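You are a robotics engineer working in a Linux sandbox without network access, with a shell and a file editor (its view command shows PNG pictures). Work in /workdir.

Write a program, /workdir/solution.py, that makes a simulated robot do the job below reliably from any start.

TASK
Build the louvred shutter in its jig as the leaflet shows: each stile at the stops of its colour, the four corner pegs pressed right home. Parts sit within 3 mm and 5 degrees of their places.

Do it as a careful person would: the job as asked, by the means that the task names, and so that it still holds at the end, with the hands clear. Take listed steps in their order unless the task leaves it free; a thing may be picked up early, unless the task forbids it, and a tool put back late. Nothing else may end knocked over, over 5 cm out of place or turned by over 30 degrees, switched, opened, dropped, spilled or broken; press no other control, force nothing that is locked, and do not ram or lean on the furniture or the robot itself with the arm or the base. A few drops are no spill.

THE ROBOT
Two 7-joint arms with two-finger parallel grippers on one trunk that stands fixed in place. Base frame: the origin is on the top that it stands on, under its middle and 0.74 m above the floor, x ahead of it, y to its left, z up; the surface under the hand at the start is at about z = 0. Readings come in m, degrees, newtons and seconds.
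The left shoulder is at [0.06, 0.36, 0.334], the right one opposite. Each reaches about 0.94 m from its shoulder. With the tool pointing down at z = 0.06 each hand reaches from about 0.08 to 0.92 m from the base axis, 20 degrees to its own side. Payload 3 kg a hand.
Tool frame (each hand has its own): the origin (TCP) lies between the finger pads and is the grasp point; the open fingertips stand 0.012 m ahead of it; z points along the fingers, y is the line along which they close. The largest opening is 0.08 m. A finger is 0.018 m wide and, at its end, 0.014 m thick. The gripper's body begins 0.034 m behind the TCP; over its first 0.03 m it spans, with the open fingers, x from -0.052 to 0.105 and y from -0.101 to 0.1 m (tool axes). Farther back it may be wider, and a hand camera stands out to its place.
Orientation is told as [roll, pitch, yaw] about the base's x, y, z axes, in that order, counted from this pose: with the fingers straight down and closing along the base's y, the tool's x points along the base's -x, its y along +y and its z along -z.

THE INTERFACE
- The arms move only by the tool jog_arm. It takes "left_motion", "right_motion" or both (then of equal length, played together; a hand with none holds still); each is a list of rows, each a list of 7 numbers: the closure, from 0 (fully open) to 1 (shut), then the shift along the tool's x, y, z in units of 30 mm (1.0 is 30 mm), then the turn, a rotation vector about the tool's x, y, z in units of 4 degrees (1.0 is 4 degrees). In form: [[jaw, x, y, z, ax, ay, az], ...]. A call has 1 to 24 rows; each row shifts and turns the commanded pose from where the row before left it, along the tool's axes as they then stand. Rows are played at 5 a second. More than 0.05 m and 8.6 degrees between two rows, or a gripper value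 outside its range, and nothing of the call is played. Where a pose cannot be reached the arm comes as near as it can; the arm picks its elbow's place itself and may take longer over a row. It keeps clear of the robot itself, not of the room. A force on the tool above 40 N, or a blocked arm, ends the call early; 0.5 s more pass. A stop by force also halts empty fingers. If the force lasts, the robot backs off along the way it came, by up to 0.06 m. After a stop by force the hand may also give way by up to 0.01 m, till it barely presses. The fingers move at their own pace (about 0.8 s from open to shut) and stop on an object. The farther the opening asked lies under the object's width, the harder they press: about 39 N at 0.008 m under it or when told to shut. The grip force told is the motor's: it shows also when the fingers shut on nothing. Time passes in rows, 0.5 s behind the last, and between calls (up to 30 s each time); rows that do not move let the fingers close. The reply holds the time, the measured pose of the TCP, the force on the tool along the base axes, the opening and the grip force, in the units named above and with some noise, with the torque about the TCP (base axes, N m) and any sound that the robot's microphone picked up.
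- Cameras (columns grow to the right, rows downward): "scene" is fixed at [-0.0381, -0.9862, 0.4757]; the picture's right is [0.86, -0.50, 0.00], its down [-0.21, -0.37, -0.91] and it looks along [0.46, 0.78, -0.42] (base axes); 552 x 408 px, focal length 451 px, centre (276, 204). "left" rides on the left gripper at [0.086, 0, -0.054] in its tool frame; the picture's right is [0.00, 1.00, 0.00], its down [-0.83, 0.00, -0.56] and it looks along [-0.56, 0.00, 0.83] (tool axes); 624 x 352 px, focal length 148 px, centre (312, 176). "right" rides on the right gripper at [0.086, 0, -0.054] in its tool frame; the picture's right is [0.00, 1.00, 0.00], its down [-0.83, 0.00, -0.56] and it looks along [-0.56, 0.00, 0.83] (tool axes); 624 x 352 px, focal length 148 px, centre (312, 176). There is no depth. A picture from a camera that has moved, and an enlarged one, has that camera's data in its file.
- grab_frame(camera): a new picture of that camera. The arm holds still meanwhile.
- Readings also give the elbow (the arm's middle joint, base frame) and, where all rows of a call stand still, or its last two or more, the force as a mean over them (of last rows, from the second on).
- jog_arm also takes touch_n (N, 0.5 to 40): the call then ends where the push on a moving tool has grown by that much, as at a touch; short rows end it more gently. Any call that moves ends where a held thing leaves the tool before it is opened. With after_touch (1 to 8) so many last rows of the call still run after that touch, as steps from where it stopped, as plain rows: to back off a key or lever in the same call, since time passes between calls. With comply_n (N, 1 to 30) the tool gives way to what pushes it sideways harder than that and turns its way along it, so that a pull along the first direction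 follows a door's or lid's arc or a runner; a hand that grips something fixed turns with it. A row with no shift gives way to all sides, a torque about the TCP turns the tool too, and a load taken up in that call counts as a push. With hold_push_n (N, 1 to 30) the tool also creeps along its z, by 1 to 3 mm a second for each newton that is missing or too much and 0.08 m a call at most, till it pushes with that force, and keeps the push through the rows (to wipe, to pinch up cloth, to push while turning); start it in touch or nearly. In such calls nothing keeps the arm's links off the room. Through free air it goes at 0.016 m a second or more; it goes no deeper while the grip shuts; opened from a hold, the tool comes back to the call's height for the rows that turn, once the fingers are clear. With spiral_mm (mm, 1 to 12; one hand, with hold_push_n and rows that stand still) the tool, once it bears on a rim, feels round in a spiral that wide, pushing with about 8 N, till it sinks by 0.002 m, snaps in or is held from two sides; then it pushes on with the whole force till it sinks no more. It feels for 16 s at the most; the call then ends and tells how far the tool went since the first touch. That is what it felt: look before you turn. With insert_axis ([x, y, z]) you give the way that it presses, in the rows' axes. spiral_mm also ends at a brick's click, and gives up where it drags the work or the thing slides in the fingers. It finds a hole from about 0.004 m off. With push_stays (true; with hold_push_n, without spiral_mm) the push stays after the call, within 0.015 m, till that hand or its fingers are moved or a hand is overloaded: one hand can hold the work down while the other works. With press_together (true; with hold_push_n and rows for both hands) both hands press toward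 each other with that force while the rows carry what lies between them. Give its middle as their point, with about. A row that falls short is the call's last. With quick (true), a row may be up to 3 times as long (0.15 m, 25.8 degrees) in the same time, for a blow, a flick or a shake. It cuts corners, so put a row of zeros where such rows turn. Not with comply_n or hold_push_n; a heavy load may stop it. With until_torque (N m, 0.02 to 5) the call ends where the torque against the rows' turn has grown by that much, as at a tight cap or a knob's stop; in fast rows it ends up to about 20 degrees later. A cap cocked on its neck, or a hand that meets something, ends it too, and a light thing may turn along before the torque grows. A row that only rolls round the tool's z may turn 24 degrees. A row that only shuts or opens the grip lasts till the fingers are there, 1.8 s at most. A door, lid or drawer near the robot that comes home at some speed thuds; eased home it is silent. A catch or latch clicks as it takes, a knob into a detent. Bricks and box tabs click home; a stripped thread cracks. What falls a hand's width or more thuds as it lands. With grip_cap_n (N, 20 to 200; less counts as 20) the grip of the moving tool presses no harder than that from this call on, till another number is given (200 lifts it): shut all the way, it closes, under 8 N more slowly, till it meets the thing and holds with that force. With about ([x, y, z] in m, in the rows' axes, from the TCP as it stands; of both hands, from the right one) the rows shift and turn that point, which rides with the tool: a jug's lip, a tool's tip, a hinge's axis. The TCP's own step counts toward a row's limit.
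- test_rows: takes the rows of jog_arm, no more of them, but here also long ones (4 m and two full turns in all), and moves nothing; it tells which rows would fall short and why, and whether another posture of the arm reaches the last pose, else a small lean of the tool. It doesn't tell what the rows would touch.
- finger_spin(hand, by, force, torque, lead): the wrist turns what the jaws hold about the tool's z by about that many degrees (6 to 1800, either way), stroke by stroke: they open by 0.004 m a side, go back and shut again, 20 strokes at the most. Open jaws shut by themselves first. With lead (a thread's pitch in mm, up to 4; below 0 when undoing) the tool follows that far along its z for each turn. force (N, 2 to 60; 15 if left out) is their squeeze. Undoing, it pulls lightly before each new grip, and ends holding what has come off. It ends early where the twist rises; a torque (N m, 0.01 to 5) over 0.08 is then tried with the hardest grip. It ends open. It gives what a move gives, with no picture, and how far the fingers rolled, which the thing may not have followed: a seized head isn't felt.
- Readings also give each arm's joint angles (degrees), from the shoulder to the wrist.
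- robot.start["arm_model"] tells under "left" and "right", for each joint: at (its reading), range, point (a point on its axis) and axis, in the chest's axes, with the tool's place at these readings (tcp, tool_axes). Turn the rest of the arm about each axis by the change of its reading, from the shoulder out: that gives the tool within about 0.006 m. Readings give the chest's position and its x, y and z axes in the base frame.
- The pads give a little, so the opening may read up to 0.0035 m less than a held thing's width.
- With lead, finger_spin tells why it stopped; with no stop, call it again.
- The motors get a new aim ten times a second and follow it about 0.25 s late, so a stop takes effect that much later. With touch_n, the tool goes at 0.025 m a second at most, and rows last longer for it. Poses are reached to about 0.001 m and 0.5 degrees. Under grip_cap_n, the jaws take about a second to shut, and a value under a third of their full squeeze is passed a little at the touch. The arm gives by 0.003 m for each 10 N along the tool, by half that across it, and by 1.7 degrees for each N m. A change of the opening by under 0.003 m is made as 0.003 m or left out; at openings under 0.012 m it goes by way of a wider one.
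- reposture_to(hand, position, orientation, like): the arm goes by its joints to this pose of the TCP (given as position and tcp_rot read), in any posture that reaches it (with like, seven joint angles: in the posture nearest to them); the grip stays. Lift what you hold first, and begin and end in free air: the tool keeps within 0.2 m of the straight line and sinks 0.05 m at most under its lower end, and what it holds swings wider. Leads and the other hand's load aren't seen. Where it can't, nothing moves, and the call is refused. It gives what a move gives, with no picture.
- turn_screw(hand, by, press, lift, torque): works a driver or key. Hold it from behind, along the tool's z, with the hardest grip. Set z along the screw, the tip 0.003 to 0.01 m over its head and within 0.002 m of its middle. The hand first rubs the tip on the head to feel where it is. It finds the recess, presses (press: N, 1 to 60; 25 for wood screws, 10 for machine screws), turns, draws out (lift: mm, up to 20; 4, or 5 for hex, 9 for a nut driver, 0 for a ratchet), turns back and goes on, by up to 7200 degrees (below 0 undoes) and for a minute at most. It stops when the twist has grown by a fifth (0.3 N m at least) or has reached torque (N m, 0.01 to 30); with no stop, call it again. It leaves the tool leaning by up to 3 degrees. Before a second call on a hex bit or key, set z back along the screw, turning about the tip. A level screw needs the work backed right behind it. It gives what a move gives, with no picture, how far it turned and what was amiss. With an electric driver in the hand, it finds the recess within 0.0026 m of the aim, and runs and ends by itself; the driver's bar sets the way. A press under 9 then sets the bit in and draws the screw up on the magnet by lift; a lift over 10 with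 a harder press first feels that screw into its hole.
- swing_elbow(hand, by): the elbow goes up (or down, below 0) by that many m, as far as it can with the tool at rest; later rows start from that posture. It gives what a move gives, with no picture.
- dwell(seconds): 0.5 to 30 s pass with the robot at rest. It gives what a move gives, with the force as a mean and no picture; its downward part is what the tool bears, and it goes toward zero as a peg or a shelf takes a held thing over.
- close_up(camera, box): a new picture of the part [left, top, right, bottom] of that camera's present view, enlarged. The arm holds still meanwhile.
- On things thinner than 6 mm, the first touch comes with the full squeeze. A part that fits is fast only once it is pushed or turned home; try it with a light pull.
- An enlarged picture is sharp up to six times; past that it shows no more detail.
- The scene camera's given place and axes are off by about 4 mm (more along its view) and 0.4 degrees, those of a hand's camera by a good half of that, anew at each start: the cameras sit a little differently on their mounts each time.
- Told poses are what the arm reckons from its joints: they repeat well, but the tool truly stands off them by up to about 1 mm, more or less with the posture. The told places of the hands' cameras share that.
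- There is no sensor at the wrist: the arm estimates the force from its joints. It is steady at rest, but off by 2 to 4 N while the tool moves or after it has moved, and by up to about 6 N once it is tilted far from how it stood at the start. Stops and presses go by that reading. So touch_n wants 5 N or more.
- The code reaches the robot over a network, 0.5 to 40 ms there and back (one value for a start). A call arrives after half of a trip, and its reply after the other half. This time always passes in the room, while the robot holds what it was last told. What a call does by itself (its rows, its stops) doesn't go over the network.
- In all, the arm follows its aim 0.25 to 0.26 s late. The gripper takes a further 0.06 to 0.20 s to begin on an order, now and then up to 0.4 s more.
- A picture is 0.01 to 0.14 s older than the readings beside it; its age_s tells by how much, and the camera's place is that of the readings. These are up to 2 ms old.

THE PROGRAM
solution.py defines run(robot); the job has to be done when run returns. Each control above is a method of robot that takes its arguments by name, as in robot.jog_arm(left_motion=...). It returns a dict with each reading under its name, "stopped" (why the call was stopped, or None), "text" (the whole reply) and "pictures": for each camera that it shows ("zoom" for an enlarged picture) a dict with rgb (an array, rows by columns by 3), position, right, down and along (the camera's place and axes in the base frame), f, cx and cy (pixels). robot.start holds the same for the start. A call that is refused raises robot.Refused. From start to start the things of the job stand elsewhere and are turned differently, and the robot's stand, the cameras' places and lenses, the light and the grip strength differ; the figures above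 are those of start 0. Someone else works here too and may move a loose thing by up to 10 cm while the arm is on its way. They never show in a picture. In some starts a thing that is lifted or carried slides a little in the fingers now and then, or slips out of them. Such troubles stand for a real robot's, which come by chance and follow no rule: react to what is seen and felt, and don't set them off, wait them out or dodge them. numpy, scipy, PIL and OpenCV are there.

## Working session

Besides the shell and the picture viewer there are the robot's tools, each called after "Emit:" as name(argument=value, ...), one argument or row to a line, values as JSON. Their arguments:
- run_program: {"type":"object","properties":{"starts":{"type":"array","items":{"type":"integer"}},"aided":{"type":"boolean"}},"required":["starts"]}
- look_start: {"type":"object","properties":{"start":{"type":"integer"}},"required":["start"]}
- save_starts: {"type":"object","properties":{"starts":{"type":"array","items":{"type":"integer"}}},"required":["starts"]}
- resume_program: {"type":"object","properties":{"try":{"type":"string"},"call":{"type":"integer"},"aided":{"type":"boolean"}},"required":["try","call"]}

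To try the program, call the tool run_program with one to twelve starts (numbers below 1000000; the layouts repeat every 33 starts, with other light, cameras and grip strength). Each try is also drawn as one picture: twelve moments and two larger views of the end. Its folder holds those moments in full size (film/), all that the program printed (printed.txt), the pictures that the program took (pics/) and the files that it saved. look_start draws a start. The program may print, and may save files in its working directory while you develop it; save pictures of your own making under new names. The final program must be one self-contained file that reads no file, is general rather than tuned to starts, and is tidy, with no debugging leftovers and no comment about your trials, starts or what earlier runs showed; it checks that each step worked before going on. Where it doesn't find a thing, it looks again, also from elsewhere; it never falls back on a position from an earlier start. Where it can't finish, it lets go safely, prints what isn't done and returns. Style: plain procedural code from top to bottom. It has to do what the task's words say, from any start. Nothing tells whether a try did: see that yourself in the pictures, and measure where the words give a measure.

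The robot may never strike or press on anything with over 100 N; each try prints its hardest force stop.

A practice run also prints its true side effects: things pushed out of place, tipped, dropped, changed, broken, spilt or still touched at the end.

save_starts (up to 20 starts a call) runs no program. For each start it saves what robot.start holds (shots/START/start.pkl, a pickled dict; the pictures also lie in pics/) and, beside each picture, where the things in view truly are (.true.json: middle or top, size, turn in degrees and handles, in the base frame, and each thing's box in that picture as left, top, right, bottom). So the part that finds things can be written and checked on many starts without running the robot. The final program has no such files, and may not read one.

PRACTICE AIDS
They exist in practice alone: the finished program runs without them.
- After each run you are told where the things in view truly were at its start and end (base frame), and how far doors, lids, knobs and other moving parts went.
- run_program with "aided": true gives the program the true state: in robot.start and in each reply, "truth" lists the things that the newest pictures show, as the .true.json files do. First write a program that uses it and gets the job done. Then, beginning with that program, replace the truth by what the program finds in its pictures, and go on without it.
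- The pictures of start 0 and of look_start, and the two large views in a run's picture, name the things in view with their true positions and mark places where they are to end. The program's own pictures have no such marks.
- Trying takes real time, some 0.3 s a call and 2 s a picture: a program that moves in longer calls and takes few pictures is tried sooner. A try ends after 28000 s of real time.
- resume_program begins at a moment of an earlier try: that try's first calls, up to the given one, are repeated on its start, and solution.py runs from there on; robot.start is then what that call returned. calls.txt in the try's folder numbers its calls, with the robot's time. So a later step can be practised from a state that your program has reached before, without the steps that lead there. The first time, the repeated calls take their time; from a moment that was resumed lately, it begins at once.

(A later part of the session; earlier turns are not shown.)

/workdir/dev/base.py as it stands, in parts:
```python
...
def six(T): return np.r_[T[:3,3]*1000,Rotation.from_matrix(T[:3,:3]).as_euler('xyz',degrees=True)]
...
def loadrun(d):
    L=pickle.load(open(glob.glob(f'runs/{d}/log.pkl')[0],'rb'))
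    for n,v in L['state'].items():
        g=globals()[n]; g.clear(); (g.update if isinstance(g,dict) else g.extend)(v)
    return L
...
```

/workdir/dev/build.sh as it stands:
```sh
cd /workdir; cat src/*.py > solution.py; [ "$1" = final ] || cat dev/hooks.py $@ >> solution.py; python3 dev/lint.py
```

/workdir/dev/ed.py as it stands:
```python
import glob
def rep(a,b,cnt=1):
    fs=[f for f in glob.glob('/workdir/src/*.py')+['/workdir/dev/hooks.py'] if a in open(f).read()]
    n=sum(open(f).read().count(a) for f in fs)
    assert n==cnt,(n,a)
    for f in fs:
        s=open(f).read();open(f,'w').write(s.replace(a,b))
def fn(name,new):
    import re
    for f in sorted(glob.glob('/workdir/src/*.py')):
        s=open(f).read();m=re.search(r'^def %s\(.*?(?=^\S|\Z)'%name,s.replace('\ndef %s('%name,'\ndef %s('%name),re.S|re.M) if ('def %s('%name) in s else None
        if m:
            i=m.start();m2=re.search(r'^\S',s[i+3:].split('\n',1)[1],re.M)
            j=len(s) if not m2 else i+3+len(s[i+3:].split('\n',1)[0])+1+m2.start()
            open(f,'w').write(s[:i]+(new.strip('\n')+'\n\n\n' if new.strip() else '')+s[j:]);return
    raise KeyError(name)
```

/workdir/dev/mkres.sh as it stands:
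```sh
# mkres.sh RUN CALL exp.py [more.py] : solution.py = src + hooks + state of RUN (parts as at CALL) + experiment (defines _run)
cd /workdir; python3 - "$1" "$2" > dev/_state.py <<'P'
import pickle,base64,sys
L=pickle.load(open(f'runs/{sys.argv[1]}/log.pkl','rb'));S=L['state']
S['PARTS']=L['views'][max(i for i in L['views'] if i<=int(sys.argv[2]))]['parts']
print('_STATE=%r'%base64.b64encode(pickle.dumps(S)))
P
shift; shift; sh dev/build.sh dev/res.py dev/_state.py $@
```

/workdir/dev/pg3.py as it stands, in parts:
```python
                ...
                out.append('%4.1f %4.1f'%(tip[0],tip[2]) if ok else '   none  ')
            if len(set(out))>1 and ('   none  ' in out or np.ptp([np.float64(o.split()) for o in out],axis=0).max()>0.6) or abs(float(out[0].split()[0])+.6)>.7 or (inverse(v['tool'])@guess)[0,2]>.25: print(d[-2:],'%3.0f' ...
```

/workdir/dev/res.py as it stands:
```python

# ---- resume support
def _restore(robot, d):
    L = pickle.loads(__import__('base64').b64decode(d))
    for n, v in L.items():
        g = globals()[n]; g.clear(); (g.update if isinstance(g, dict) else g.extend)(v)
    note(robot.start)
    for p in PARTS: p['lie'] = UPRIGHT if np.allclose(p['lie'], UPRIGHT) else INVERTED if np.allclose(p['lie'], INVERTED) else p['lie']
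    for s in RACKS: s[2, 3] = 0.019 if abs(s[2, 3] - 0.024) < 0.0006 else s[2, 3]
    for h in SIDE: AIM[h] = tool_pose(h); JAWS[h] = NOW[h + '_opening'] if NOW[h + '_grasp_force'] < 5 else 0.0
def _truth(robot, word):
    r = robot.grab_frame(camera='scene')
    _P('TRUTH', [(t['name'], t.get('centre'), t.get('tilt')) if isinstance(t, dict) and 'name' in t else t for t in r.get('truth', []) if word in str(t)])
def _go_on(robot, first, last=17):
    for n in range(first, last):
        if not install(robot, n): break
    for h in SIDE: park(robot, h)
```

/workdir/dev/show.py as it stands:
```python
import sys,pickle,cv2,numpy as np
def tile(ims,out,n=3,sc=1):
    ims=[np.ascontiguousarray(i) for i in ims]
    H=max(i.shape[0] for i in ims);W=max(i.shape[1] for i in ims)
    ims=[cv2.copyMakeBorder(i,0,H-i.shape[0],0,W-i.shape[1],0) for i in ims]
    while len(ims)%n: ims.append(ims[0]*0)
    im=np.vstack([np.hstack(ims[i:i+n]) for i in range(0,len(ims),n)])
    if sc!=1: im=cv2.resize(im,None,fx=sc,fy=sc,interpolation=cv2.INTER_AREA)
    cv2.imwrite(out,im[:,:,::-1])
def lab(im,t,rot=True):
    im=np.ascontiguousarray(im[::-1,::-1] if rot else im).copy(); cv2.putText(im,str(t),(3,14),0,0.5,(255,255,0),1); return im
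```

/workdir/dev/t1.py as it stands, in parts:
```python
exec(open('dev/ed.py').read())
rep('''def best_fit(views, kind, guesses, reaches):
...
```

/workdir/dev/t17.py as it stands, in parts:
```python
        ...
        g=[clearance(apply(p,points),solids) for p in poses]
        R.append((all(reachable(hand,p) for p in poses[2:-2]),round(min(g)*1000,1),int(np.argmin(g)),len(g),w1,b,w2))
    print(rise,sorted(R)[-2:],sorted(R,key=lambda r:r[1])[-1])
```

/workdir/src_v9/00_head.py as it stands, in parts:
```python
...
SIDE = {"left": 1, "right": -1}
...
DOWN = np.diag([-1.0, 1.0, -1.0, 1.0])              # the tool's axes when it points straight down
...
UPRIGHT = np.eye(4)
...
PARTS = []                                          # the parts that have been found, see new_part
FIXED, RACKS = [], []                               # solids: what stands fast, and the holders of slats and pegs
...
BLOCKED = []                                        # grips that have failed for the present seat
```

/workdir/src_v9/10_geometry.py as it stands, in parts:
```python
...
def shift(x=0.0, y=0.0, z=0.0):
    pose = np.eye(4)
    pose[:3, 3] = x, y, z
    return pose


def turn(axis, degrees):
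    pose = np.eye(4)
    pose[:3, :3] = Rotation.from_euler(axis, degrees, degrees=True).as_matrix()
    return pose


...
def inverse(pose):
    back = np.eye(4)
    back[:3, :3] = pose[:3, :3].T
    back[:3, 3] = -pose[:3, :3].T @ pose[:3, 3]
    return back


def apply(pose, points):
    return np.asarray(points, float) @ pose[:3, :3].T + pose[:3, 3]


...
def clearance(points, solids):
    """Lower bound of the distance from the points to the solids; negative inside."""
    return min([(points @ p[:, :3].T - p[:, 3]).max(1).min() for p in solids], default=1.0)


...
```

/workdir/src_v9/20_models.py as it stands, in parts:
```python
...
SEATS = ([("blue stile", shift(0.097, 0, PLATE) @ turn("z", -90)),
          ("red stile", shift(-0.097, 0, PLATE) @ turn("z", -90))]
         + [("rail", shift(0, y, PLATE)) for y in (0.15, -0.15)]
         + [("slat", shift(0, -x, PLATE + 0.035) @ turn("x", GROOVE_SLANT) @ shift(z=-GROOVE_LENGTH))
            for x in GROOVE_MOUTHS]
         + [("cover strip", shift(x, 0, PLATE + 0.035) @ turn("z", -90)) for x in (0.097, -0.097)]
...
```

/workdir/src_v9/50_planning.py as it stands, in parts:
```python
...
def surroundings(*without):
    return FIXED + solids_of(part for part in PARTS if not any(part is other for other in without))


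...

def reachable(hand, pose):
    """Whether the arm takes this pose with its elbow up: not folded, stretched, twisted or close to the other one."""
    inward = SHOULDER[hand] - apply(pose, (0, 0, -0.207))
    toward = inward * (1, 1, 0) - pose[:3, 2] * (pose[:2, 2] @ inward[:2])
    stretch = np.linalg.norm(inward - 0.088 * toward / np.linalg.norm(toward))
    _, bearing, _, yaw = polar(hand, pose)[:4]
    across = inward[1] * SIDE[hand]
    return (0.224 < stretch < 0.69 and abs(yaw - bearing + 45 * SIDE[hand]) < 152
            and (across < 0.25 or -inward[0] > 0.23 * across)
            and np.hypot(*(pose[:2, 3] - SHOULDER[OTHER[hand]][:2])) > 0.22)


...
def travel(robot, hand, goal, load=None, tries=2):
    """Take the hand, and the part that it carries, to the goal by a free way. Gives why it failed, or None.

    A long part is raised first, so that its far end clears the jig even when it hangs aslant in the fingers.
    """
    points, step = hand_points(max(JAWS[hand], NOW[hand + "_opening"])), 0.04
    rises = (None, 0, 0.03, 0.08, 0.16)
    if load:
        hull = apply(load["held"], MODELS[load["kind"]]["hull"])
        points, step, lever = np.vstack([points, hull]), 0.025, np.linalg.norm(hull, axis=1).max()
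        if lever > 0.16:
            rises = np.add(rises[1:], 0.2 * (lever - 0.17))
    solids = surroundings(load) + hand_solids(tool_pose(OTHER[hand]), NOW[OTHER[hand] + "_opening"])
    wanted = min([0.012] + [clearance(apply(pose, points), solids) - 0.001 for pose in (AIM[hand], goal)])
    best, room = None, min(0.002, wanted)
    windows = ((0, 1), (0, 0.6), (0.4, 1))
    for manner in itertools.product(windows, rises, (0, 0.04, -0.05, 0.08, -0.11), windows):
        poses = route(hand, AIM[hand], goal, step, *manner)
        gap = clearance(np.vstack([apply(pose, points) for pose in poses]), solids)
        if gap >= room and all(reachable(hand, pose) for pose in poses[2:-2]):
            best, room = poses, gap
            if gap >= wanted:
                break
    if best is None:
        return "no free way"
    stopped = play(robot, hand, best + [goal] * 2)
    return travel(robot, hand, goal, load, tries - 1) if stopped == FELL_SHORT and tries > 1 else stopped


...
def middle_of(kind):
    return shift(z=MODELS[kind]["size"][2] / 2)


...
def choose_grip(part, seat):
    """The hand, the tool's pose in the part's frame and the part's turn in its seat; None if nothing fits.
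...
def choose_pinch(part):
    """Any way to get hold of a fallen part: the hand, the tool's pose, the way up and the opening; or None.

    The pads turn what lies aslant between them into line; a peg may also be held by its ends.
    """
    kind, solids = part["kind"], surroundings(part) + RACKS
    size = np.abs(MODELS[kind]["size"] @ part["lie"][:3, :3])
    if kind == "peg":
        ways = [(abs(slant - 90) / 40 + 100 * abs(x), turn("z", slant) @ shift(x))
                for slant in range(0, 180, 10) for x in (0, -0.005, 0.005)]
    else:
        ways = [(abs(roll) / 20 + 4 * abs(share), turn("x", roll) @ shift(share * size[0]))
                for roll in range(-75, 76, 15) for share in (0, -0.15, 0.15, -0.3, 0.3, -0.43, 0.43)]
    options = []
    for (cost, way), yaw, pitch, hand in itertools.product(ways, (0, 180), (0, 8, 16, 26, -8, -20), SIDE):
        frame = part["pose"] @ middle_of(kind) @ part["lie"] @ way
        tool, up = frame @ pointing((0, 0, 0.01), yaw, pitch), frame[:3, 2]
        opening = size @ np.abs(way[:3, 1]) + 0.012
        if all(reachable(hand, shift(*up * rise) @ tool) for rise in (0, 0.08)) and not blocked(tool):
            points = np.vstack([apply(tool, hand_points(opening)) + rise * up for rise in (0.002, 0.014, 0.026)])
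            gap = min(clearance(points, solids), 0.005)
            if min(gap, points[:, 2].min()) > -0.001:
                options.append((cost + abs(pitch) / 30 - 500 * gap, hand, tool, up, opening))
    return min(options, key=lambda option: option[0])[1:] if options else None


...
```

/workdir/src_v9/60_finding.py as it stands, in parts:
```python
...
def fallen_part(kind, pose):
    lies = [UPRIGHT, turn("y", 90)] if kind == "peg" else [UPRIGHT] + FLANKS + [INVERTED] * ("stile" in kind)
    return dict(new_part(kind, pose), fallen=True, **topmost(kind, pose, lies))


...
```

```bash
cd /workdir && python3 - <<'E'
exec(open('dev/ed.py').read())
rep('''def reachable(hand, pose):''','''def reachable(hand, pose, slack=0.0):''')
rep('''return (0.224 < stretch < 0.69 and''','''return (0.224 - slack < stretch < 0.69 and''')
rep('''            rises = np.add(rises[1:], 0.2 * (lever - 0.17))
''','''            rises = (*np.add(rises[1:], 0.2 * (lever - 0.17)), None)
''')
rep('''all(reachable(hand, pose) for pose in poses[2:-2])''','''all(reachable(hand, pose, 0.004) for pose in poses[2:-2])''')
E
sed -i 's/all(reachable(hand,p) for p in poses\[2:-2\])/all(reachable(hand,p,0.004) for p in poses[2:-2])/; /^for s in FIXED/d' dev/t17.py; python3 dev/t17.py | sed 's/np.float64//g'; grep -h -A12 "held thing left" runs/04[1-4]_*/out.txt runs/035_*/out.txt | grep -o "BEST of [0-9]* .*<peg.*" | cut -c1-120 | head -60; grep -n "def topmost" -A16 src/*.py; sed -n 157,175p src/20_models.py
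```

```text
0.23152101223462232
[(0.008365796451827168), (0.026800987380353358)] {'left': array([0.06, 0.36, 0.33]), 'right': array([ 0.06, -0.36,  0.33])}
None [(True, (7.5), 11, 32, (0, 1), -0.05, (0, 0.6)), (True, (9.9), 11, 27, (0, 1), -0.05, (0, 1))] (False, (11.1), 0, 40, (0.4, 1), -0.11, (0, 0.6))
0 [(True, (8.4), 0, 32, (0, 0.6), -0.05, (0, 0.6)), (True, (8.4), 0, 34, (0, 1), -0.05, (0, 0.6))] (False, (8.4), 0, 41, (0.4, 1), -0.11, (0, 0.6))
0.012 [(True, (8.4), 0, 35, (0, 1), -0.05, (0, 0.6)), (True, (8.4), 0, 36, (0, 0.6), 0, (0, 1))] (False, (8.4), 0, 42, (0.4, 1), -0.11, (0, 0.6))
0.03 [(True, (8.4), 0, 37, (0, 0.6), 0, (0, 1)), (True, (8.4), 0, 38, (0.4, 1), -0.05, (0, 1))] (False, (8.4), 0, 44, (0.4, 1), -0.11, (0, 0.6))
0.042 [(True, (8.4), 0, 39, (0.4, 1), -0.05, (0, 1)), (True, (8.4), 0, 44, (0.4, 1), -0.05, (0, 0.6))] (False, (8.4), 0, 45, (0.4, 1), -0.11, (0, 0.6))
0.08 [(True, (8.4), 0, 42, (0.4, 1), -0.05, (0, 1)), (True, (8.4), 0, 47, (0.4, 1), -0.05, (0, 0.6))] (False, (8.4), 0, 48, (0.4, 1), -0.11, (0, 0.6))
0.092 [(True, (8.4), 0, 48, (0, 0.6), 0.04, (0.4, 1)), (True, (8.4), 0, 48, (0.4, 1), -0.05, (0, 0.6))] (False, (8.4), 0, 49, (0.4, 1), -0.11, (0, 0.6))
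0.16 [(True, (8.4), 0, 54, (0, 0.6), 0.08, (0.4, 1)), (True, (8.4), 0, 54, (0.4, 1), -0.11, (0, 0.6))] (True, (8.4), 0, 54, (0.4, 1), -0.11, (0, 0.6))
BEST of 8 [535, 537, 539] <peg[381.9 -381.6 4.2 148.6 -89.5 110.4],0.9244>
BEST of 20 [535, 537, 539] <peg[519.0 -4.6 3.4 -169.2 -89.3 88.1],1.0000>
BEST of 8 [683, 685, 687] <peg[470.4 225.3 4.6 177.1 -88.2 25.9],0.8085>
BEST of 8 [702, 705, 707] <peg[275.1 -150.5 16.7 -178.6 -74.6 -66.1],0.8565>
BEST of 9 [518, 520, 522] <peg[482.0 -349.9 -0.6 0.0 -0.1 12.5],1.0000>
BEST of 8 [543, 545, 547] <peg[527.1 -61.3 3.1 -26.1 -89.5 -47.9],0.9372>
BEST of 8 [695, 697, 699] <peg[487.8 342.2 3.4 -146.6 -88.8 37.0],0.9327>
BEST of 8 [649, 651, 653] <peg[257.4 -394.1 2.7 11.1 -87.0 -97.7],0.9310>
BEST of 9 [573, 575, 577] <peg[310.2 -485.6 82.0 -180.0 -1.6 123.0],0.6667>
BEST of 16 [603, 605, 607] <peg[402.6 -297.1 4.2 -178.9 -89.3 85.8],0.9955>
BEST of 9 [596, 598, 600] <peg[266.8 -485.1 2.3 0.2 0.8 -15.0],0.8710>
BEST of 8 [553, 555, 557] <peg[426.0 -339.8 4.6 92.6 -89.2 156.6],0.9182>
src/60_finding.py:84:def topmost(kind, pose, lies):
src/60_finding.py-85-    """Of the poses that look alike and of these sides, the two that face upward most."""
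src/60_finding.py-86-    alike, lie = max(itertools.product(MODELS[kind]["alike"], lies), key=lambda pair: (pose @ pair[0] @ pair[1])[2, 2])
src/60_finding.py-87-    return dict(pose=pose @ middle_of(kind) @ alike @ inverse(middle_of(kind)), lie=lie)
src/60_finding.py-88-
src/60_finding.py-89-
src/60_finding.py-90-def fallen_part(kind, pose):
src/60_finding.py-91-    lies = [UPRIGHT, turn("y", 90)] if kind == "peg" else [UPRIGHT] + FLANKS + [INVERTED] * ("stile" in kind)
src/60_finding.py-92-    return dict(new_part(kind, pose), fallen=True, **topmost(kind, pose, lies))
src/60_finding.py-93-
src/60_finding.py-94-
src/60_finding.py-95-def strays(views, colour, area):
src/60_finding.py-96-    """Clouds of points, the largest first, that show this colour from all sides though no known part explains it."""
src/60_finding.py-97-    grid = np.moveaxis(np.mgrid[area[0]:area[1]:0.003, area[2]:area[3]:0.003, 0.002:0.12:0.003], 0, 3)
src/60_finding.py-98-    coloured = np.array([sample(colour_map(view, colour), project(view, grid).reshape(len(grid), -1, 2)).ravel() > 0
src/60_finding.py-99-                         for view in views])
src/60_finding.py-100-    likely = coloured.sum(0) >= 2
# The same for a part that lies on its side, counted from its middle; they leave room for the other hand
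SIDE_GRIPS = {"blue stile": (0.013, (-0.04, 0.04, -0.06, 0.06)),
              "red stile": (0.013, (-0.04, 0.04, -0.06, 0.06)),
              "rail": (0.015, (-0.04, 0.04, -0.06, 0.06)),
              "cover strip": (0.013, (-0.06, 0.06)),
              "slat": (0.01, (-0.045, 0.045, -0.06, 0.06, -0.076, 0.076)),
              "peg": (0.009, (0.011, 0.018))}

# Heights over the place where a part is let go: at which it starts in, to which it is fed, and that is deep enough
FEEDS = {"blue stile": (0.051, -0.001, 0.0015),
         "red stile": (0.051, -0.001, 0.0015),
         "rail": (0.041, -0.001, 0.0015),
         "cover strip": (0.016, -0.001, 0.0015),
         "slat": (0.014, 0.0, 0.002),
         "peg": (0.041, -0.001, 0.0022)}

# The parts whose grooves or holes take a slat or a peg
HOSTS = {"slat": ("blue stile", "red stile"), "peg": ("cover strip",)}
```

```bash
cd /workdir && cat > dev/t18.py <<'E'
exec(open('dev/base.py').read())
import sys
L=loadrun('044_start109')
for p in PARTS: p['lie'] = UPRIGHT if np.allclose(p['lie'], UPRIGHT) else p['lie']
peg=[p for p in PARTS if p['kind']=='peg' and p['seat'] is None][0]
rng=np.random.default_rng(1);seat=SEATS[16][1]
S=1400;im=np.full((int(0.72*S),int(0.95*S),3),255,np.uint8)
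def px(p): return (int((0.32-p[1])*S),int((0.74-p[0])*S))
solids=surroundings(peg)+RACKS
g=np.moveaxis(np.mgrid[0.02:0.74:0.002,-0.63:0.32:0.002,0.004:0.005],0,3).reshape(-1,3)
ins=np.any([(g@p[:,:3].T-p[:,3]).max(1)<0 for p in solids],0)
for p in g[ins]: cv2.circle(im,px(p),2,(190,190,190),-1)
n=0;c=[0,0,0];t=time.time()
while n<int(sys.argv[1]):
    x,y,a=rng.uniform(0.12,0.58),rng.uniform(-0.58,0.28),rng.uniform(0,180)
    pose=shift(x,y,0.004)@turn('z',a)@turn('y',90)@inverse(middle_of('peg'))
    if clearance(apply(pose,[(0,0,z) for z in np.linspace(0.004,0.056,9)]),solids)<0.004: continue
    n+=1;peg.update(fallen_part('peg',pose))
    k=0 if choose_grip(peg,seat) else 1 if choose_pinch(peg) else 2;c[k]+=1
    a,b=apply(pose,[(0,0,0.02),(0,0,0.04)] if k<2 else [(0,0,0),(0,0,0.06)]);cv2.line(im,px(a),px(b),[(0,170,0),(255,100,0),(0,0,255)][k],2,cv2.LINE_AA)
print(c,time.time()-t);cv2.imwrite('v/a.png',im)
E
python3 dev/t18.py 400
```

```text
Still running in the background as job /tmp/bash_jobs.1000/52db8d3796b0 (pid 8066).
```

View /workdir/v/a.png

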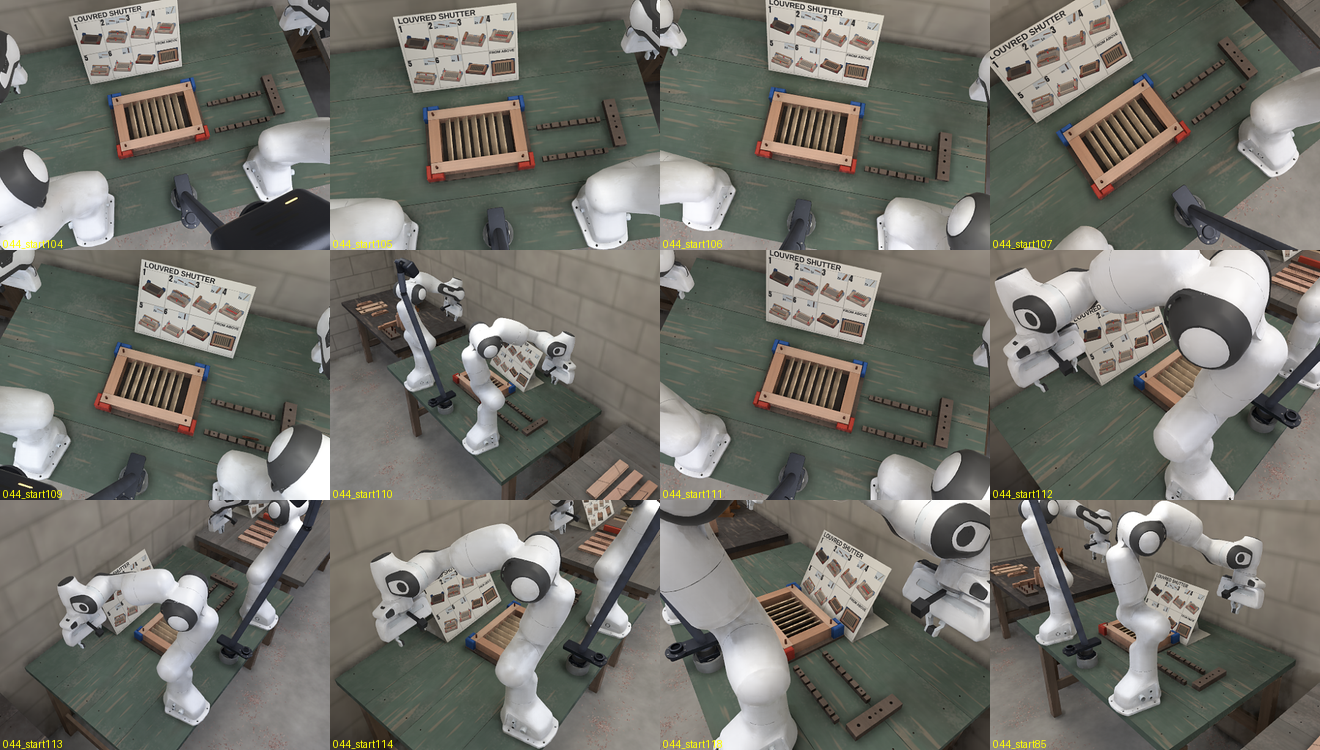

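```bash
cat /tmp/bash_jobs.1000/52db8d3796b0/stdout /tmp/bash_jobs.1000/52db8d3796b0/stderr
```

```text
[217, 94, 89] 1052.8867375850677
```

View /workdir/v/a.png

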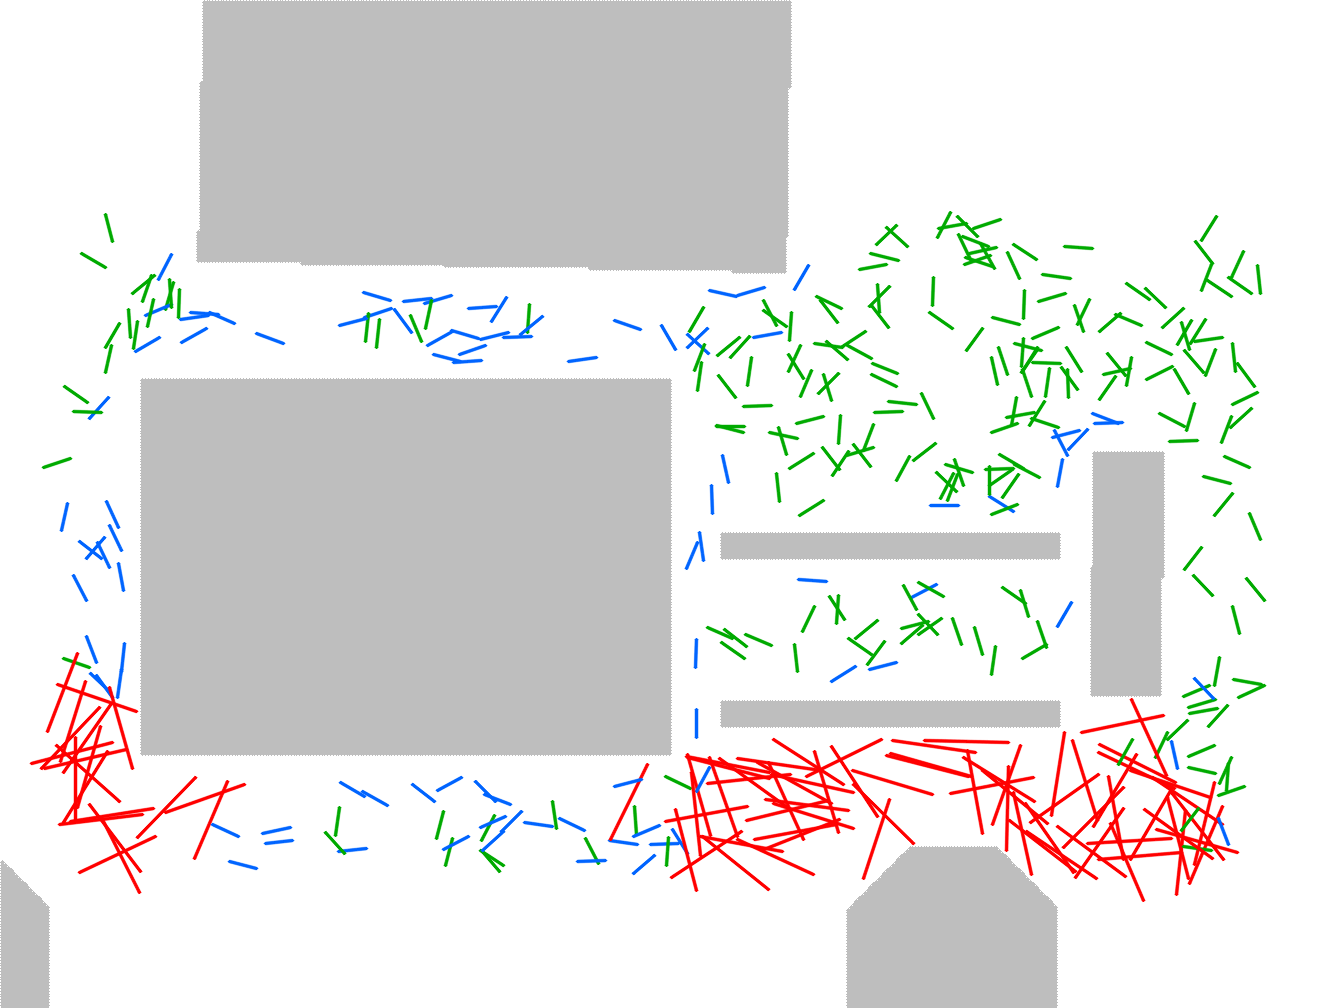

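```bash
cd /workdir && python3 - <<'E'
exec(open('dev/ed.py').read())
rep('''(0, 8, 16, 26, -8, -20), SIDE)''','''(0, 8, 16, 26, 34, 42, -8, -20), SIDE)''')
E
cat > dev/t19.py <<'E'
exec(open('dev/base.py').read())
L=loadrun('044_start109')
for p in PARTS: p['lie'] = UPRIGHT if np.allclose(p['lie'], UPRIGHT) else p['lie']
peg=[p for p in PARTS if p['kind']=='peg' and p['seat'] is None][0]
for i in range(4):
    t=time.time();c=choose_pinch(peg);print(time.time()-t)
    if not c: break
    print(c[0],six(c[1]@DOWN),c[2],c[3]);BLOCKED.append(c[1])
E
python3 dev/t19.py; cat > /tmp/exp.py <<'E'
def _run(robot):
    _restore(robot, _STATE)
    peg=[p for p in PARTS if p['kind']=='peg' and p['seat'] is None][0]
    pose=shift(0.2572,-0.3941,0.0039)@turn('xyz',(133.0,-89.5,141.1))
    peg.update(fallen_part('peg',pose))
    _go_on(robot,16)
E
sh dev/mkres.sh 044_start109 660 /tmp/exp.py; tail -3 runs/044_start109/calls.txt | cut -c1-150
```

```text
0.26873207092285156
right [ 260.01 -363.72   13.79   -0.42   33.62    3.87] [-0.01  0.01  1.  ] 0.072
0.24019455909729004
undefined [] unused []
659 1097.3 s jog_arm
660 1097.3 s close_up
661 1102.9 s jog_arm
```

Emit:
resume_program(
  try="044_start109",
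  call=660,
)

```text
start 109: the program crashed; ended at 1097 s after 0 calls; force stops 1, the hardest at 40 N; side effects: none; picture: runs/045_start109/film.png
truly, at the start (base frame, m): front shutter stile middle [0.342, 0.354, 0.018], turned 1.0 degrees; cover strip middle [0.397, 0.413, 0.005], turned -1.0 degrees; shutter rail middle [0.487, -0.282, 0.023], turned 0.0 degrees; back shutter stile middle [0.47, 0.279, 0.018], turned 0.0 degrees; cover strip middle [0.278, 0.511, 0.005], turned 13.0 degrees; shutter rail middle [0.391, -0.581, 0.023], turned 105.0 degrees; louvre slat middle [0.29, -0.213, 0.023], turned -90.0 degrees; louvre slat middle [0.29, -0.247, 0.023], turned -90.0 degrees; louvre slat middle [0.29, -0.281, 0.023], turned -90.0 degrees; louvre slat middle [0.29, -0.315, 0.023], turned -90.0 degrees; louvre slat middle [0.29, -0.349, 0.023], turned -90.0 degrees; louvre slat middle [0.29, -0.383, 0.023], turned -90.0 degrees; louvre slat middle [0.29, -0.417, 0.023], turned -90.0 degrees; corner peg middle [0.267, -0.485, 0.034], turned -90.0 degrees; corner peg middle [0.309, -0.485, 0.034], turned -90.0 degrees; corner peg middle [0.351, -0.485, 0.034], turned -90.0 degrees
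truly, at the end (base frame, m): front shutter stile middle [0.238, 0.03, 0.03], turned -90.0 degrees; cover strip middle [0.432, 0.03, 0.052], turned -90.0 degrees; shutter rail middle [0.335, 0.18, 0.035], turned 90.0 degrees; back shutter stile middle [0.432, 0.03, 0.03], turned -90.0 degrees; cover strip middle [0.238, 0.03, 0.052], turned -90.0 degrees; shutter rail middle [0.335, -0.12, 0.035], turned 90.0 degrees; louvre slat middle [0.335, 0.132, 0.032], turned -90.0 degrees; louvre slat middle [0.335, 0.1, 0.032], turned -90.0 degrees; louvre slat middle [0.334, 0.068, 0.032], turned -90.0 degrees; louvre slat middle [0.335, 0.036, 0.032], turned -90.0 degrees; louvre slat middle [0.335, 0.004, 0.032], turned -90.0 degrees; louvre slat middle [0.335, -0.028, 0.032], turned -90.0 degrees; louvre slat middle [0.335, -0.06, 0.032], turned -90.0 degrees; corner peg middle [0.255, -0.364, 0.004], turned 4.0 degrees; corner peg middle [0.432, -0.12, 0.044], turned -34.0 degrees
Traceback (most recent call last):
  File "solution.py", line 1795, in run
    try: _run(_R(robot))
         ~~~~^^^^^^^^^^^
  File "solution.py", line 1821, in _run
    peg=[p for p in PARTS if p['kind']=='peg' and p['seat'] is None][0]
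        ~~~~~~~~~~~~~~~~~~~~~~~~~~~~~~~~~~~~~~~~~~~~~~~~~~~~~~~~~~~~^^^
IndexError: list index out of range
```

```bash
cd /workdir && cat > /tmp/exp.py <<'E'
def _run(robot):
    _restore(robot, _STATE)
    pose=shift(0.2572,-0.3941,0.0039)@turn('xyz',(133.0,-89.5,141.1))
    PARTS.append(fallen_part('peg',pose))
    _go_on(robot,16)
E
sh dev/mkres.sh 044_start109 660 /tmp/exp.py
```

```text
undefined [] unused []
```

Emit:
resume_program(
  try="044_start109",
  call=660,
)

```text
start 109: the program ran to its end; ended at 1276 s after 78 calls; force stops 0; side effects: none; picture: runs/046_start109/film.png
truly, at the start (base frame, m): front shutter stile middle [0.342, 0.354, 0.018], turned 1.0 degrees; cover strip middle [0.397, 0.413, 0.005], turned -1.0 degrees; shutter rail middle [0.487, -0.282, 0.023], turned 0.0 degrees; back shutter stile middle [0.47, 0.279, 0.018], turned 0.0 degrees; cover strip middle [0.278, 0.511, 0.005], turned 13.0 degrees; shutter rail middle [0.391, -0.581, 0.023], turned 105.0 degrees; louvre slat middle [0.29, -0.213, 0.023], turned -90.0 degrees; louvre slat middle [0.29, -0.247, 0.023], turned -90.0 degrees; louvre slat middle [0.29, -0.281, 0.023], turned -90.0 degrees; louvre slat middle [0.29, -0.315, 0.023], turned -90.0 degrees; louvre slat middle [0.29, -0.349, 0.023], turned -90.0 degrees; louvre slat middle [0.29, -0.383, 0.023], turned -90.0 degrees; louvre slat middle [0.29, -0.417, 0.023], turned -90.0 degrees; corner peg middle [0.267, -0.485, 0.034], turned -90.0 degrees; corner peg middle [0.309, -0.485, 0.034], turned -90.0 degrees; corner peg middle [0.351, -0.485, 0.034], turned -90.0 degrees
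truly, at the end (base frame, m): front shutter stile middle [0.238, 0.03, 0.03], turned -90.0 degrees; cover strip middle [0.432, 0.03, 0.052], turned -90.0 degrees; shutter rail middle [0.335, 0.18, 0.035], turned 90.0 degrees; back shutter stile middle [0.432, 0.03, 0.03], turned -90.0 degrees; cover strip middle [0.238, 0.03, 0.052], turned -90.0 degrees; shutter rail middle [0.335, -0.12, 0.035], turned 90.0 degrees; louvre slat middle [0.335, 0.132, 0.032], turned -90.0 degrees; louvre slat middle [0.335, 0.1, 0.032], turned -90.0 degrees; louvre slat middle [0.334, 0.068, 0.032], turned -90.0 degrees; louvre slat middle [0.335, 0.036, 0.032], turned -90.0 degrees; louvre slat middle [0.335, 0.004, 0.032], turned -90.0 degrees; louvre slat middle [0.336, -0.028, 0.032], turned -90.0 degrees; louvre slat middle [0.335, -0.06, 0.032], turned -90.0 degrees; corner peg middle [0.238, -0.12, 0.044], turned 14.0 degrees; corner peg middle [0.238, 0.18, 0.045], turned 3.0 degrees; corner peg middle [0.432, 0.18, 0.045], turned -40.0 degrees
```

```bash
cd /workdir && sh dev/o.sh 044_start111 566 612 210; sed -n 84,215p src/60_finding.py
```

```text
566 settled (0.2 -0.3 -0.2 0.2 -0.1 -0.2)
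567 play r 9 [307.5 -485 59.8 0 12 0] err (0 0.6 0.1 0.2 -0.1 -0.2) F [1.5, 0.4, 0.4] o 19.9 {'touch_n': 12}  
568 play r 4 [307.5 -485 59.8 0 12 0] err (0.1 0.6 0 0 0.4 -0.3) F [1.1, 0.4, 0.3] o 7   
569 play r 10 [307.5 -485 105.8 0 12 0] err (0.2 -0.1 -0.4 0 0.3 -0.2) F [-0.7, 0.8, -1] o 0  row 9 : the held thing left the tool 
569 <pick False
570 play r 4 [307.7 -485.1 105.4 0 12.3 -0.2] err (0 -0.1 -0.1 0 0 0) F [-0.7, 0.8, -1.1] o 12.9   
571 play r 9 [316.2 -485.1 144.5 0 12.3 -0.2] err (-0.1 0 0.1 0.1 0 0) F [-0.4, 0.8, 0.3] o 12.9   
571 >search  peg[307.7 -485.1 49.5 0 -0.1 0.1]
571 >spot_fallen  right peg 0.3077 -0.4851
572 play r 16 [308.4 -465.7 259 0 20 -90] err (-0.1 0.1 -0.4 0 -0.2 -0.2) F [-0.5, 0.4, 0.7] o 80   q[-22 -41 -12 166  10  65  54]
574 play r 24 [268.8 -551.2 247.2 0 6 60] err (0.6 0.5 0.1 0.1 -0.2 -0.1) F [-0.1, 0.5, -0.4] o 80   q[ -6 -53 -37 169 -39  64 -70]
576 play r 12 [345.5 -551.8 247.2 0 6 120] err (-0.3 -0.1 -0.3 0 0.1 -0.2) F [-0.7, 1, -1.4] o 80   
577 fit#134 BEST of 9 [573, 575, 577] <peg[310.2 -485.6 82 -180 -1.6 123],0.6667>
578 play r 20 [400 -360 200 0 15 0] err (0 0.3 0.6 0 0.1 0) F [1.1, 0.2, -0.4] o 80   q[ 18 -16 -19 155  -6  56   5]
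580 play r 21 [274.6 -547 158.1 0 50 -120] err (0.1 -0.2 -0.5 0 -0.3 0.2) F [-1.6, 0.1, 2.1] o 80   q[-31  -8 -33 160  40  65  26]
582 play r 13 [314.7 -492.2 179.6 0 20 -60] err (-0.4 -0.5 -0.4 0 0.1 0) F [-2.2, -1.3, -0.1] o 80   
584 play r 13 [381.2 -484.3 158.1 0 50 0] err (0.1 0 -0.6 0.1 -0.2 -0.2) F [0.7, 0.7, -1] o 80   
585 fit#135 BEST of 12 [581, 583, 585, 573] <peg[309.1 -485.1 81.5 180 -0.1 -159.2],0.5000>
585 <spot_fallen None
585 <search None
585 >choose_grip peg[309.1 -485.1 81.5 180 -0.1 -159.2] [-97 150 15 0 0 0]
585 <choose_grip <right,[10.5 0 19 0 -68 0],[362.6 -18.7 184.2 -33.1 -51.2 -93.1]>
585 >pick  right peg[309.1 -485.1 81.5 180 -0.1 -159.2] [10.5 0 19 0 -68 0]
586 play r 23 [266.4 -500.9 62.6 0 -67.9 20.4] err (35.3 -24.7 12.1 -0.5 -0.1 -0.5) F [-0.6, -1.5, -0.7] o 20.7  row 21 : LIMIT at 45 N 
586 TRAVELFAIL row 21 : LIMIT at 45 N 
586 <pick False
587 play r 9 [266.8 -538.1 89.8 -1.3 -67.8 21.1] err (0.2 0.1 0.2 0.1 -0.1 0.1) F [-0.6, -0.4, -0.6] o 20.7   
587 >search  peg[309.1 -485.1 81.5 180 -0.1 -159.2]
587 >spot_fallen  right peg 0.3091 -0.4851
587 TRAVELFAIL no free way [400 -360 200 0 15 0]
587 TRAVELFAIL no free way [309.8 -465.6 259 0 20 -90]
588 play r 16 [270.2 -551.1 247.2 0 6 60] err (-0.1 -0.8 -0.1 0 -0.1 0) F [0.3, 0.5, -2.2] o 80   q[-34 -45  -6 172 -13  53 -91]
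590 play r 12 [346.9 -551.8 247.2 0 6 120] err (0.4 -0.1 0.3 0.1 -0.2 0) F [-0.6, 0.3, -0.7] o 80   
591 fit#136 BEST of 9 [589, 591] <peg[309.9 -485.2 83.2 -180 -0.6 175.4],0.7097>
593 play r 37 [274.4 -547.3 159.3 0 50 -120] err (0.5 -0.3 0 0.2 0.1 0.2) F [-2.1, 0.1, 1.3] o 80   q[-56  -7  -7 160  43  68  25]
595 play r 13 [314.6 -492.5 180.8 0 20 -60] err (0.4 -0.5 0.2 0.1 -0.2 0) F [0.2, 0.1, -0.1] o 80   
597 play r 13 [381 -484.6 159.3 0 50 0] err (0.6 0 0.2 0.2 -0.2 0.1) F [-0.3, 1, -0.5] o 80   
598 fit#137 BEST of 12 [594, 596, 598, 589] <peg[309.1 -485.1 16.1 0.1 -0.2 -178.2],0.4677>
598 <spot_fallen None
598 <search None
598 >choose_grip peg[309.1 -485.1 16.1 0.1 -0.2 -178.2] [-97 150 15 0 0 0]
598 <choose_grip <right,[0 0 55.8 0 12 180],[0 0 0 0 0 -90]>
598 >pick  right peg[309.1 -485.1 16.1 0.1 -0.2 -178.2] [0 0 55.8 0 12 180]
599 play r 9 [309.4 -485 107 0 12.2 1.8] err (0.3 0.1 0.2 0 0 0.2) F [0.1, 0.5, 0.9] o 20.3   
600 fit#138 peg [600] [308.7 -485.1 16.1 0.1 -0.2 -178.2] d (-0.5 0.1 -0.1 0 0 0) sup 0.29
600 fit#139 peg [600] [308.8 -485.1 15.6 0.1 -0.2 -178.2] d (-0.3 0.1 -0.1 0 0 0) sup 0.35
600 fit#140 peg [600] [308.5 -485.1 16.6 0.1 -0.2 -178.2] d (-0.6 0 -0.1 0 0 0) sup 0.29
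600 fit#141 peg [600] [309 -485.1 15.1 0.1 -0.2 -178.2] d (-0.1 0.1 0 0 0 0) sup 0.41
600 fit#142 peg [600] [308.3 -485.1 17.1 0.1 -0.2 -178.2] d (-0.8 0 -0.1 0 0 0) sup 0.29
600 fit#143 peg [600] [308.7 -485.1 14.6 0.1 -0.2 -178.2] d (-0.4 0 -0.1 0 0 0) sup 0.29
601 play r 7 [309.4 -485 93 0 12.2 1.8] err (0.4 0 -0.4 0 0.1 0.2) F [1.1, -0.3, 1.2] o 20.3 {'touch_n': 12}  
604 settled (-0.4 -0.1 -0.2 0.2 -0.2 0.1)
605 play r 9 [309.3 -485 72 0 12.2 1.8] err (0 -0.2 0.4 0.2 -0.2 0) F [0.4, 0.4, 1.1] o 20.3 {'touch_n': 12}  
606 play r 4 [309.3 -485 72 0 12.2 1.8] err (0 -0.2 0.4 0.1 -0.2 0) F [0.4, 0.5, 1.2] o 6.6   
607 play r 11 [309.5 -485 122 0 12.2 1.8] err (-0.2 -0.6 0.6 0.1 -0.2 0) F [1, -0.1, 0.3] o 6.6   
607 <pick True
607 >place  right peg[309.1 -485.6 66.3 0 -0.2 -178.2] [-97 150 15 0 0 0] [0 0 0 0 0 -90]
609 play r 45 [238.1 179.5 131.3 0.1 11.8 89.9] err (-1.1 -0.8 1 0 -0.4 0.1) F [0.7, -0.8, -0.2] o 6.6   q[ 28  35  48 113 -34  60   5]
610 fit#144 peg [610] [237.5 177.9 76.5 0.4 -0.9 -89.9] d (0.1 -0.8 0.5 -0.9 0 0) sup 0.07
610 fit#145 peg [610] [237.5 178 73.9 0.4 -0.8 -89.9] d (0.1 -0.7 1.6 -0.8 0 0) sup 0.07
610 fit#146 peg [610] [237.5 177.8 80 0.5 -1.1 -90] d (0.2 -0.9 0.2 -1.1 -0.1 0) sup 0.12
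610 fit#147 peg [610] [237.6 175.7 68.2 0.5 -3.5 -90] d (0.2 -3 -0.4 -3.5 -0.1 0) sup 0.20
610 fit#148 peg [610] [237.5 177.8 81 0.5 -1.1 -90] d (0.2 -1 -2.6 -1.1 -0.1 0) sup 0.12
610 fit#149 peg [610] [237.4 178.3 61.4 0.2 -0.5 -89.9] d (0 -0.4 -3.3 -0.5 0.1 0) sup 0.93
610 fit#150 cover strip [610] [237.9 29.6 46 0 0 -90.1] d (0 0 -0.2 0 0 0) sup 1.00
def topmost(kind, pose, lies):
    """Of the poses that look alike and of these sides, the two that face upward most."""
    alike, lie = max(itertools.product(MODELS[kind]["alike"], lies), key=lambda pair: (pose @ pair[0] @ pair[1])[2, 2])
    return dict(pose=pose @ middle_of(kind) @ alike @ inverse(middle_of(kind)), lie=lie)


def fallen_part(kind, pose):
    lies = [UPRIGHT, turn("y", 90)] if kind == "peg" else [UPRIGHT] + FLANKS + [INVERTED] * ("stile" in kind)
    return dict(new_part(kind, pose), fallen=True, **topmost(kind, pose, lies))


def strays(views, colour, area):
    """Clouds of points, the largest first, that show this colour from all sides though no known part explains it."""
    grid = np.moveaxis(np.mgrid[area[0]:area[1]:0.003, area[2]:area[3]:0.003, 0.002:0.12:0.003], 0, 3)
    coloured = np.array([sample(colour_map(view, colour), project(view, grid).reshape(len(grid), -1, 2)).ravel() > 0
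                         for view in views])
    likely = coloured.sum(0) >= 2
    points, votes = grid.reshape(-1, 3)[likely], 0
    similar = solids_of(part for part in PARTS if MODELS[part["kind"]]["colour"] == colour)
    for view, matching in zip(views, coloured[:, likely]):
        eye = camera(view)[:3, 3]
        explained = hidden(2 * points - eye, eye, [solid + (0, 0, 0, 0.002) for solid in similar])
        votes = votes + in_sight(view, points, surroundings()) * np.where(matching, np.where(explained, 0.5, 1), -2)
    likely[likely] = votes >= 2
    labels, _ = ndimage.label(likely.reshape(grid.shape[:3]), np.ones((3, 3, 3)))
    sizes = np.bincount(labels.ravel())
    return [grid[labels == label] for label in np.argsort(-sizes) if label and sizes[label] > 15]


def fallen_guesses(views, kind, area):
    """Poses in which a part of this kind may lie: as it was laid out, or along any stray streak of its colour."""
    model, length = MODELS[kind], max(MODELS[kind]["size"])
    laid_out = scan(views, model, area, range(0, model["period"], 2), 0.002, 8, model.get("level", 0.0))
    guesses = [pose for pose, _ in laid_out if not taken(new_part(kind, pose))][:2]
    streaks = []
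    for cloud in strays(views, model["colour"], np.add(area, np.multiply(length / 2, (-1, 1, -1, 1)))):
        middle = cloud.mean(0)
        axis = np.linalg.eigh(np.cov(cloud.T))[1][:, -1]
        low, high = np.percentile((cloud - middle) @ axis, (0.5, 99.5))
        pose = shift(*middle) @ turn("yz", np.degrees([-np.arcsin(axis[2]), np.arctan2(axis[1], axis[0])]))
        places = [(low + high) / 2] if high - low > 0.95 * length else [low + length / 2, high - length / 2]
        if 0.4 * length < high - low < 1.4 * length:
            streaks.append([pose @ shift(x, 0, z) for x in places for z in (0, -0.008)])
    along = (turn("y", 90) if kind == "peg" else UPRIGHT) @ inverse(middle_of(kind))
    ends = (0,) if model["period"] == 180 else (0, 180)
    return guesses + [pose @ turn("xz", angles) @ along
                      for poses in streaks[:3] for pose in poses for angles in itertools.product(model["rolls"], ends)]


def rests(part):
    """Whether the part lies on the bench or on something known, rather than under the bench or in mid air."""
    lowest = hull_of(part)[:, 2].min()
    return lowest > -0.004 and min(lowest, clearance(hull_of(part), surroundings() + RACKS)) < 0.01


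def best_fit(views, kind, guesses, reaches, roll=20):
    """The part as it fits the pictures best, in a place that is free, and its support."""
    spread = (0.02, 0.02, 0.02, roll, 20, 20)
    fits = [fit(views, model_of(fallen_part(kind, guess)), guess, spread, reaches, surroundings()) for guess in guesses]
    parts = [(fallen_part(kind, pose), backing) for pose, backing in fits]
    possible = [(part, backing) for part, backing in parts if not taken(part) and rests(part)]
    return max(possible, key=lambda item: item[1], default=(None, 0.0))


def end_for_end(part, pose):
    middle = middle_of(part["kind"]) @ part["lie"]
    return pose @ middle @ turn("z", 180) @ inverse(middle)


def check_peg(views, part):
    """Turn a lying peg end for end if its outline tapers at the head. Tells whether it has a peg's colour."""
    axis = apply(part["pose"], [(0, 0, z) for z in np.linspace(-0.004, 0.064, 136)])
    widths, tapers = [], []
    for view in views:
        across = np.cross(part["pose"][:3, 2], camera(view)[:3, 3] - axis[0])
        strip = axis[:, None] + np.linspace(-0.006, 0.006, 25)[:, None] * across / np.linalg.norm(across)
        width = sample(colour_map(view, "peg"), project(view, strip)).clip(0).mean(1)
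        share = ramp(width, 0, np.median(width) + 1e-6)
        widths.append(width.mean())
        tapers.append(share[:28] @ (1 - share[:28]) - share[-28:] @ (1 - share[-28:]))
    if part["lie"] is not UPRIGHT and np.median(tapers) < 0:
        part["pose"] = end_for_end(part, part["pose"])
    return np.median(widths) > 0.2


def spot_fallen(robot, hand, kind, x, y):
    """Look round this place for a part that may lie on its side, aslant or on top of other things."""
    area, reach = (x - 0.14, x + 0.14, y - 0.14, y + 0.14), max(MODELS[kind]["size"]) / 4
    views = look_round(robot, hand, corners(area[::2], area[1::2], 0.02, -reach), 0.33)
    if len(views) < 2:
        return
    part, backing = best_fit(views, kind, fallen_guesses(views, kind, area), (0.008, 0.005, 0.003, 0.0015))
    if backing < 0.3:
        return
    near = look_round(robot, hand, np.vstack([hull_of(part) + margin for margin in (-0.012, 0.012)]), 0.2 + reach)
    views, level = (near + views)[:4], between_pads(part)[0]
    flat = model_of(part) is MODELS["flat slat"] and apart(level, part["pose"])[1] < 8
    guesses = [shift(z=z) @ end for pose in ([level] if flat else [level, part["pose"]])
               for end in (pose, end_for_end(part, pose)) for z in (0, -0.003, 0.003)]
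    part, backing = best_fit(views, kind, guesses, (0.003, 0.0015, 0.001, 0.0007), 0.2 if flat else 20)
    if backing > 0.45 and (kind != "peg" or check_peg(views, part)):
        PARTS.append(part)


def racked(part):
    return "holder" in MODELS[part["kind"]] and part["lie"] is UPRIGHT


def screens(part):
    """What may hide the part: the things round it, and the holder in which a slat or peg stands."""
    holder = [block((-1, -1, 0), (1, 1, HOLDERS))] if racked(part) and not part["fallen"] else []
    return surroundings(part) + holder + giver_solids(part)


def taken(part):
    """Whether a known thing already fills the part's place."""
    core = [(x, 0, z) for x in (-0.3, -0.1, 0.1, 0.3) for z in (0.06, 0.5, 0.9)]
    return clearance(apply(part["pose"], np.multiply(core, MODELS[part["kind"]]["size"])), surroundings()) < 0


def survey(robot, stations):
    for hand, x, y in stations:
        kinds = [kind for kind in GRIPS if missing(kind)]
        if kinds and look_from(robot, hand, (x + 0.04, y, 0), 0.4):
            spot(robot, hand, kinds, (x - 0.2, x + 0.2, y - 0.27, y + 0.27))


def search(robot, part):
    """Forget where the part and its loose neighbours were, and look for them: near by first, then everywhere."""
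    x, y, _ = part["pose"][:3, 3]
    PARTS[:] = [other for other in PARTS if other is not part]
    hand = "left" if y > 0.1 else "right"
```

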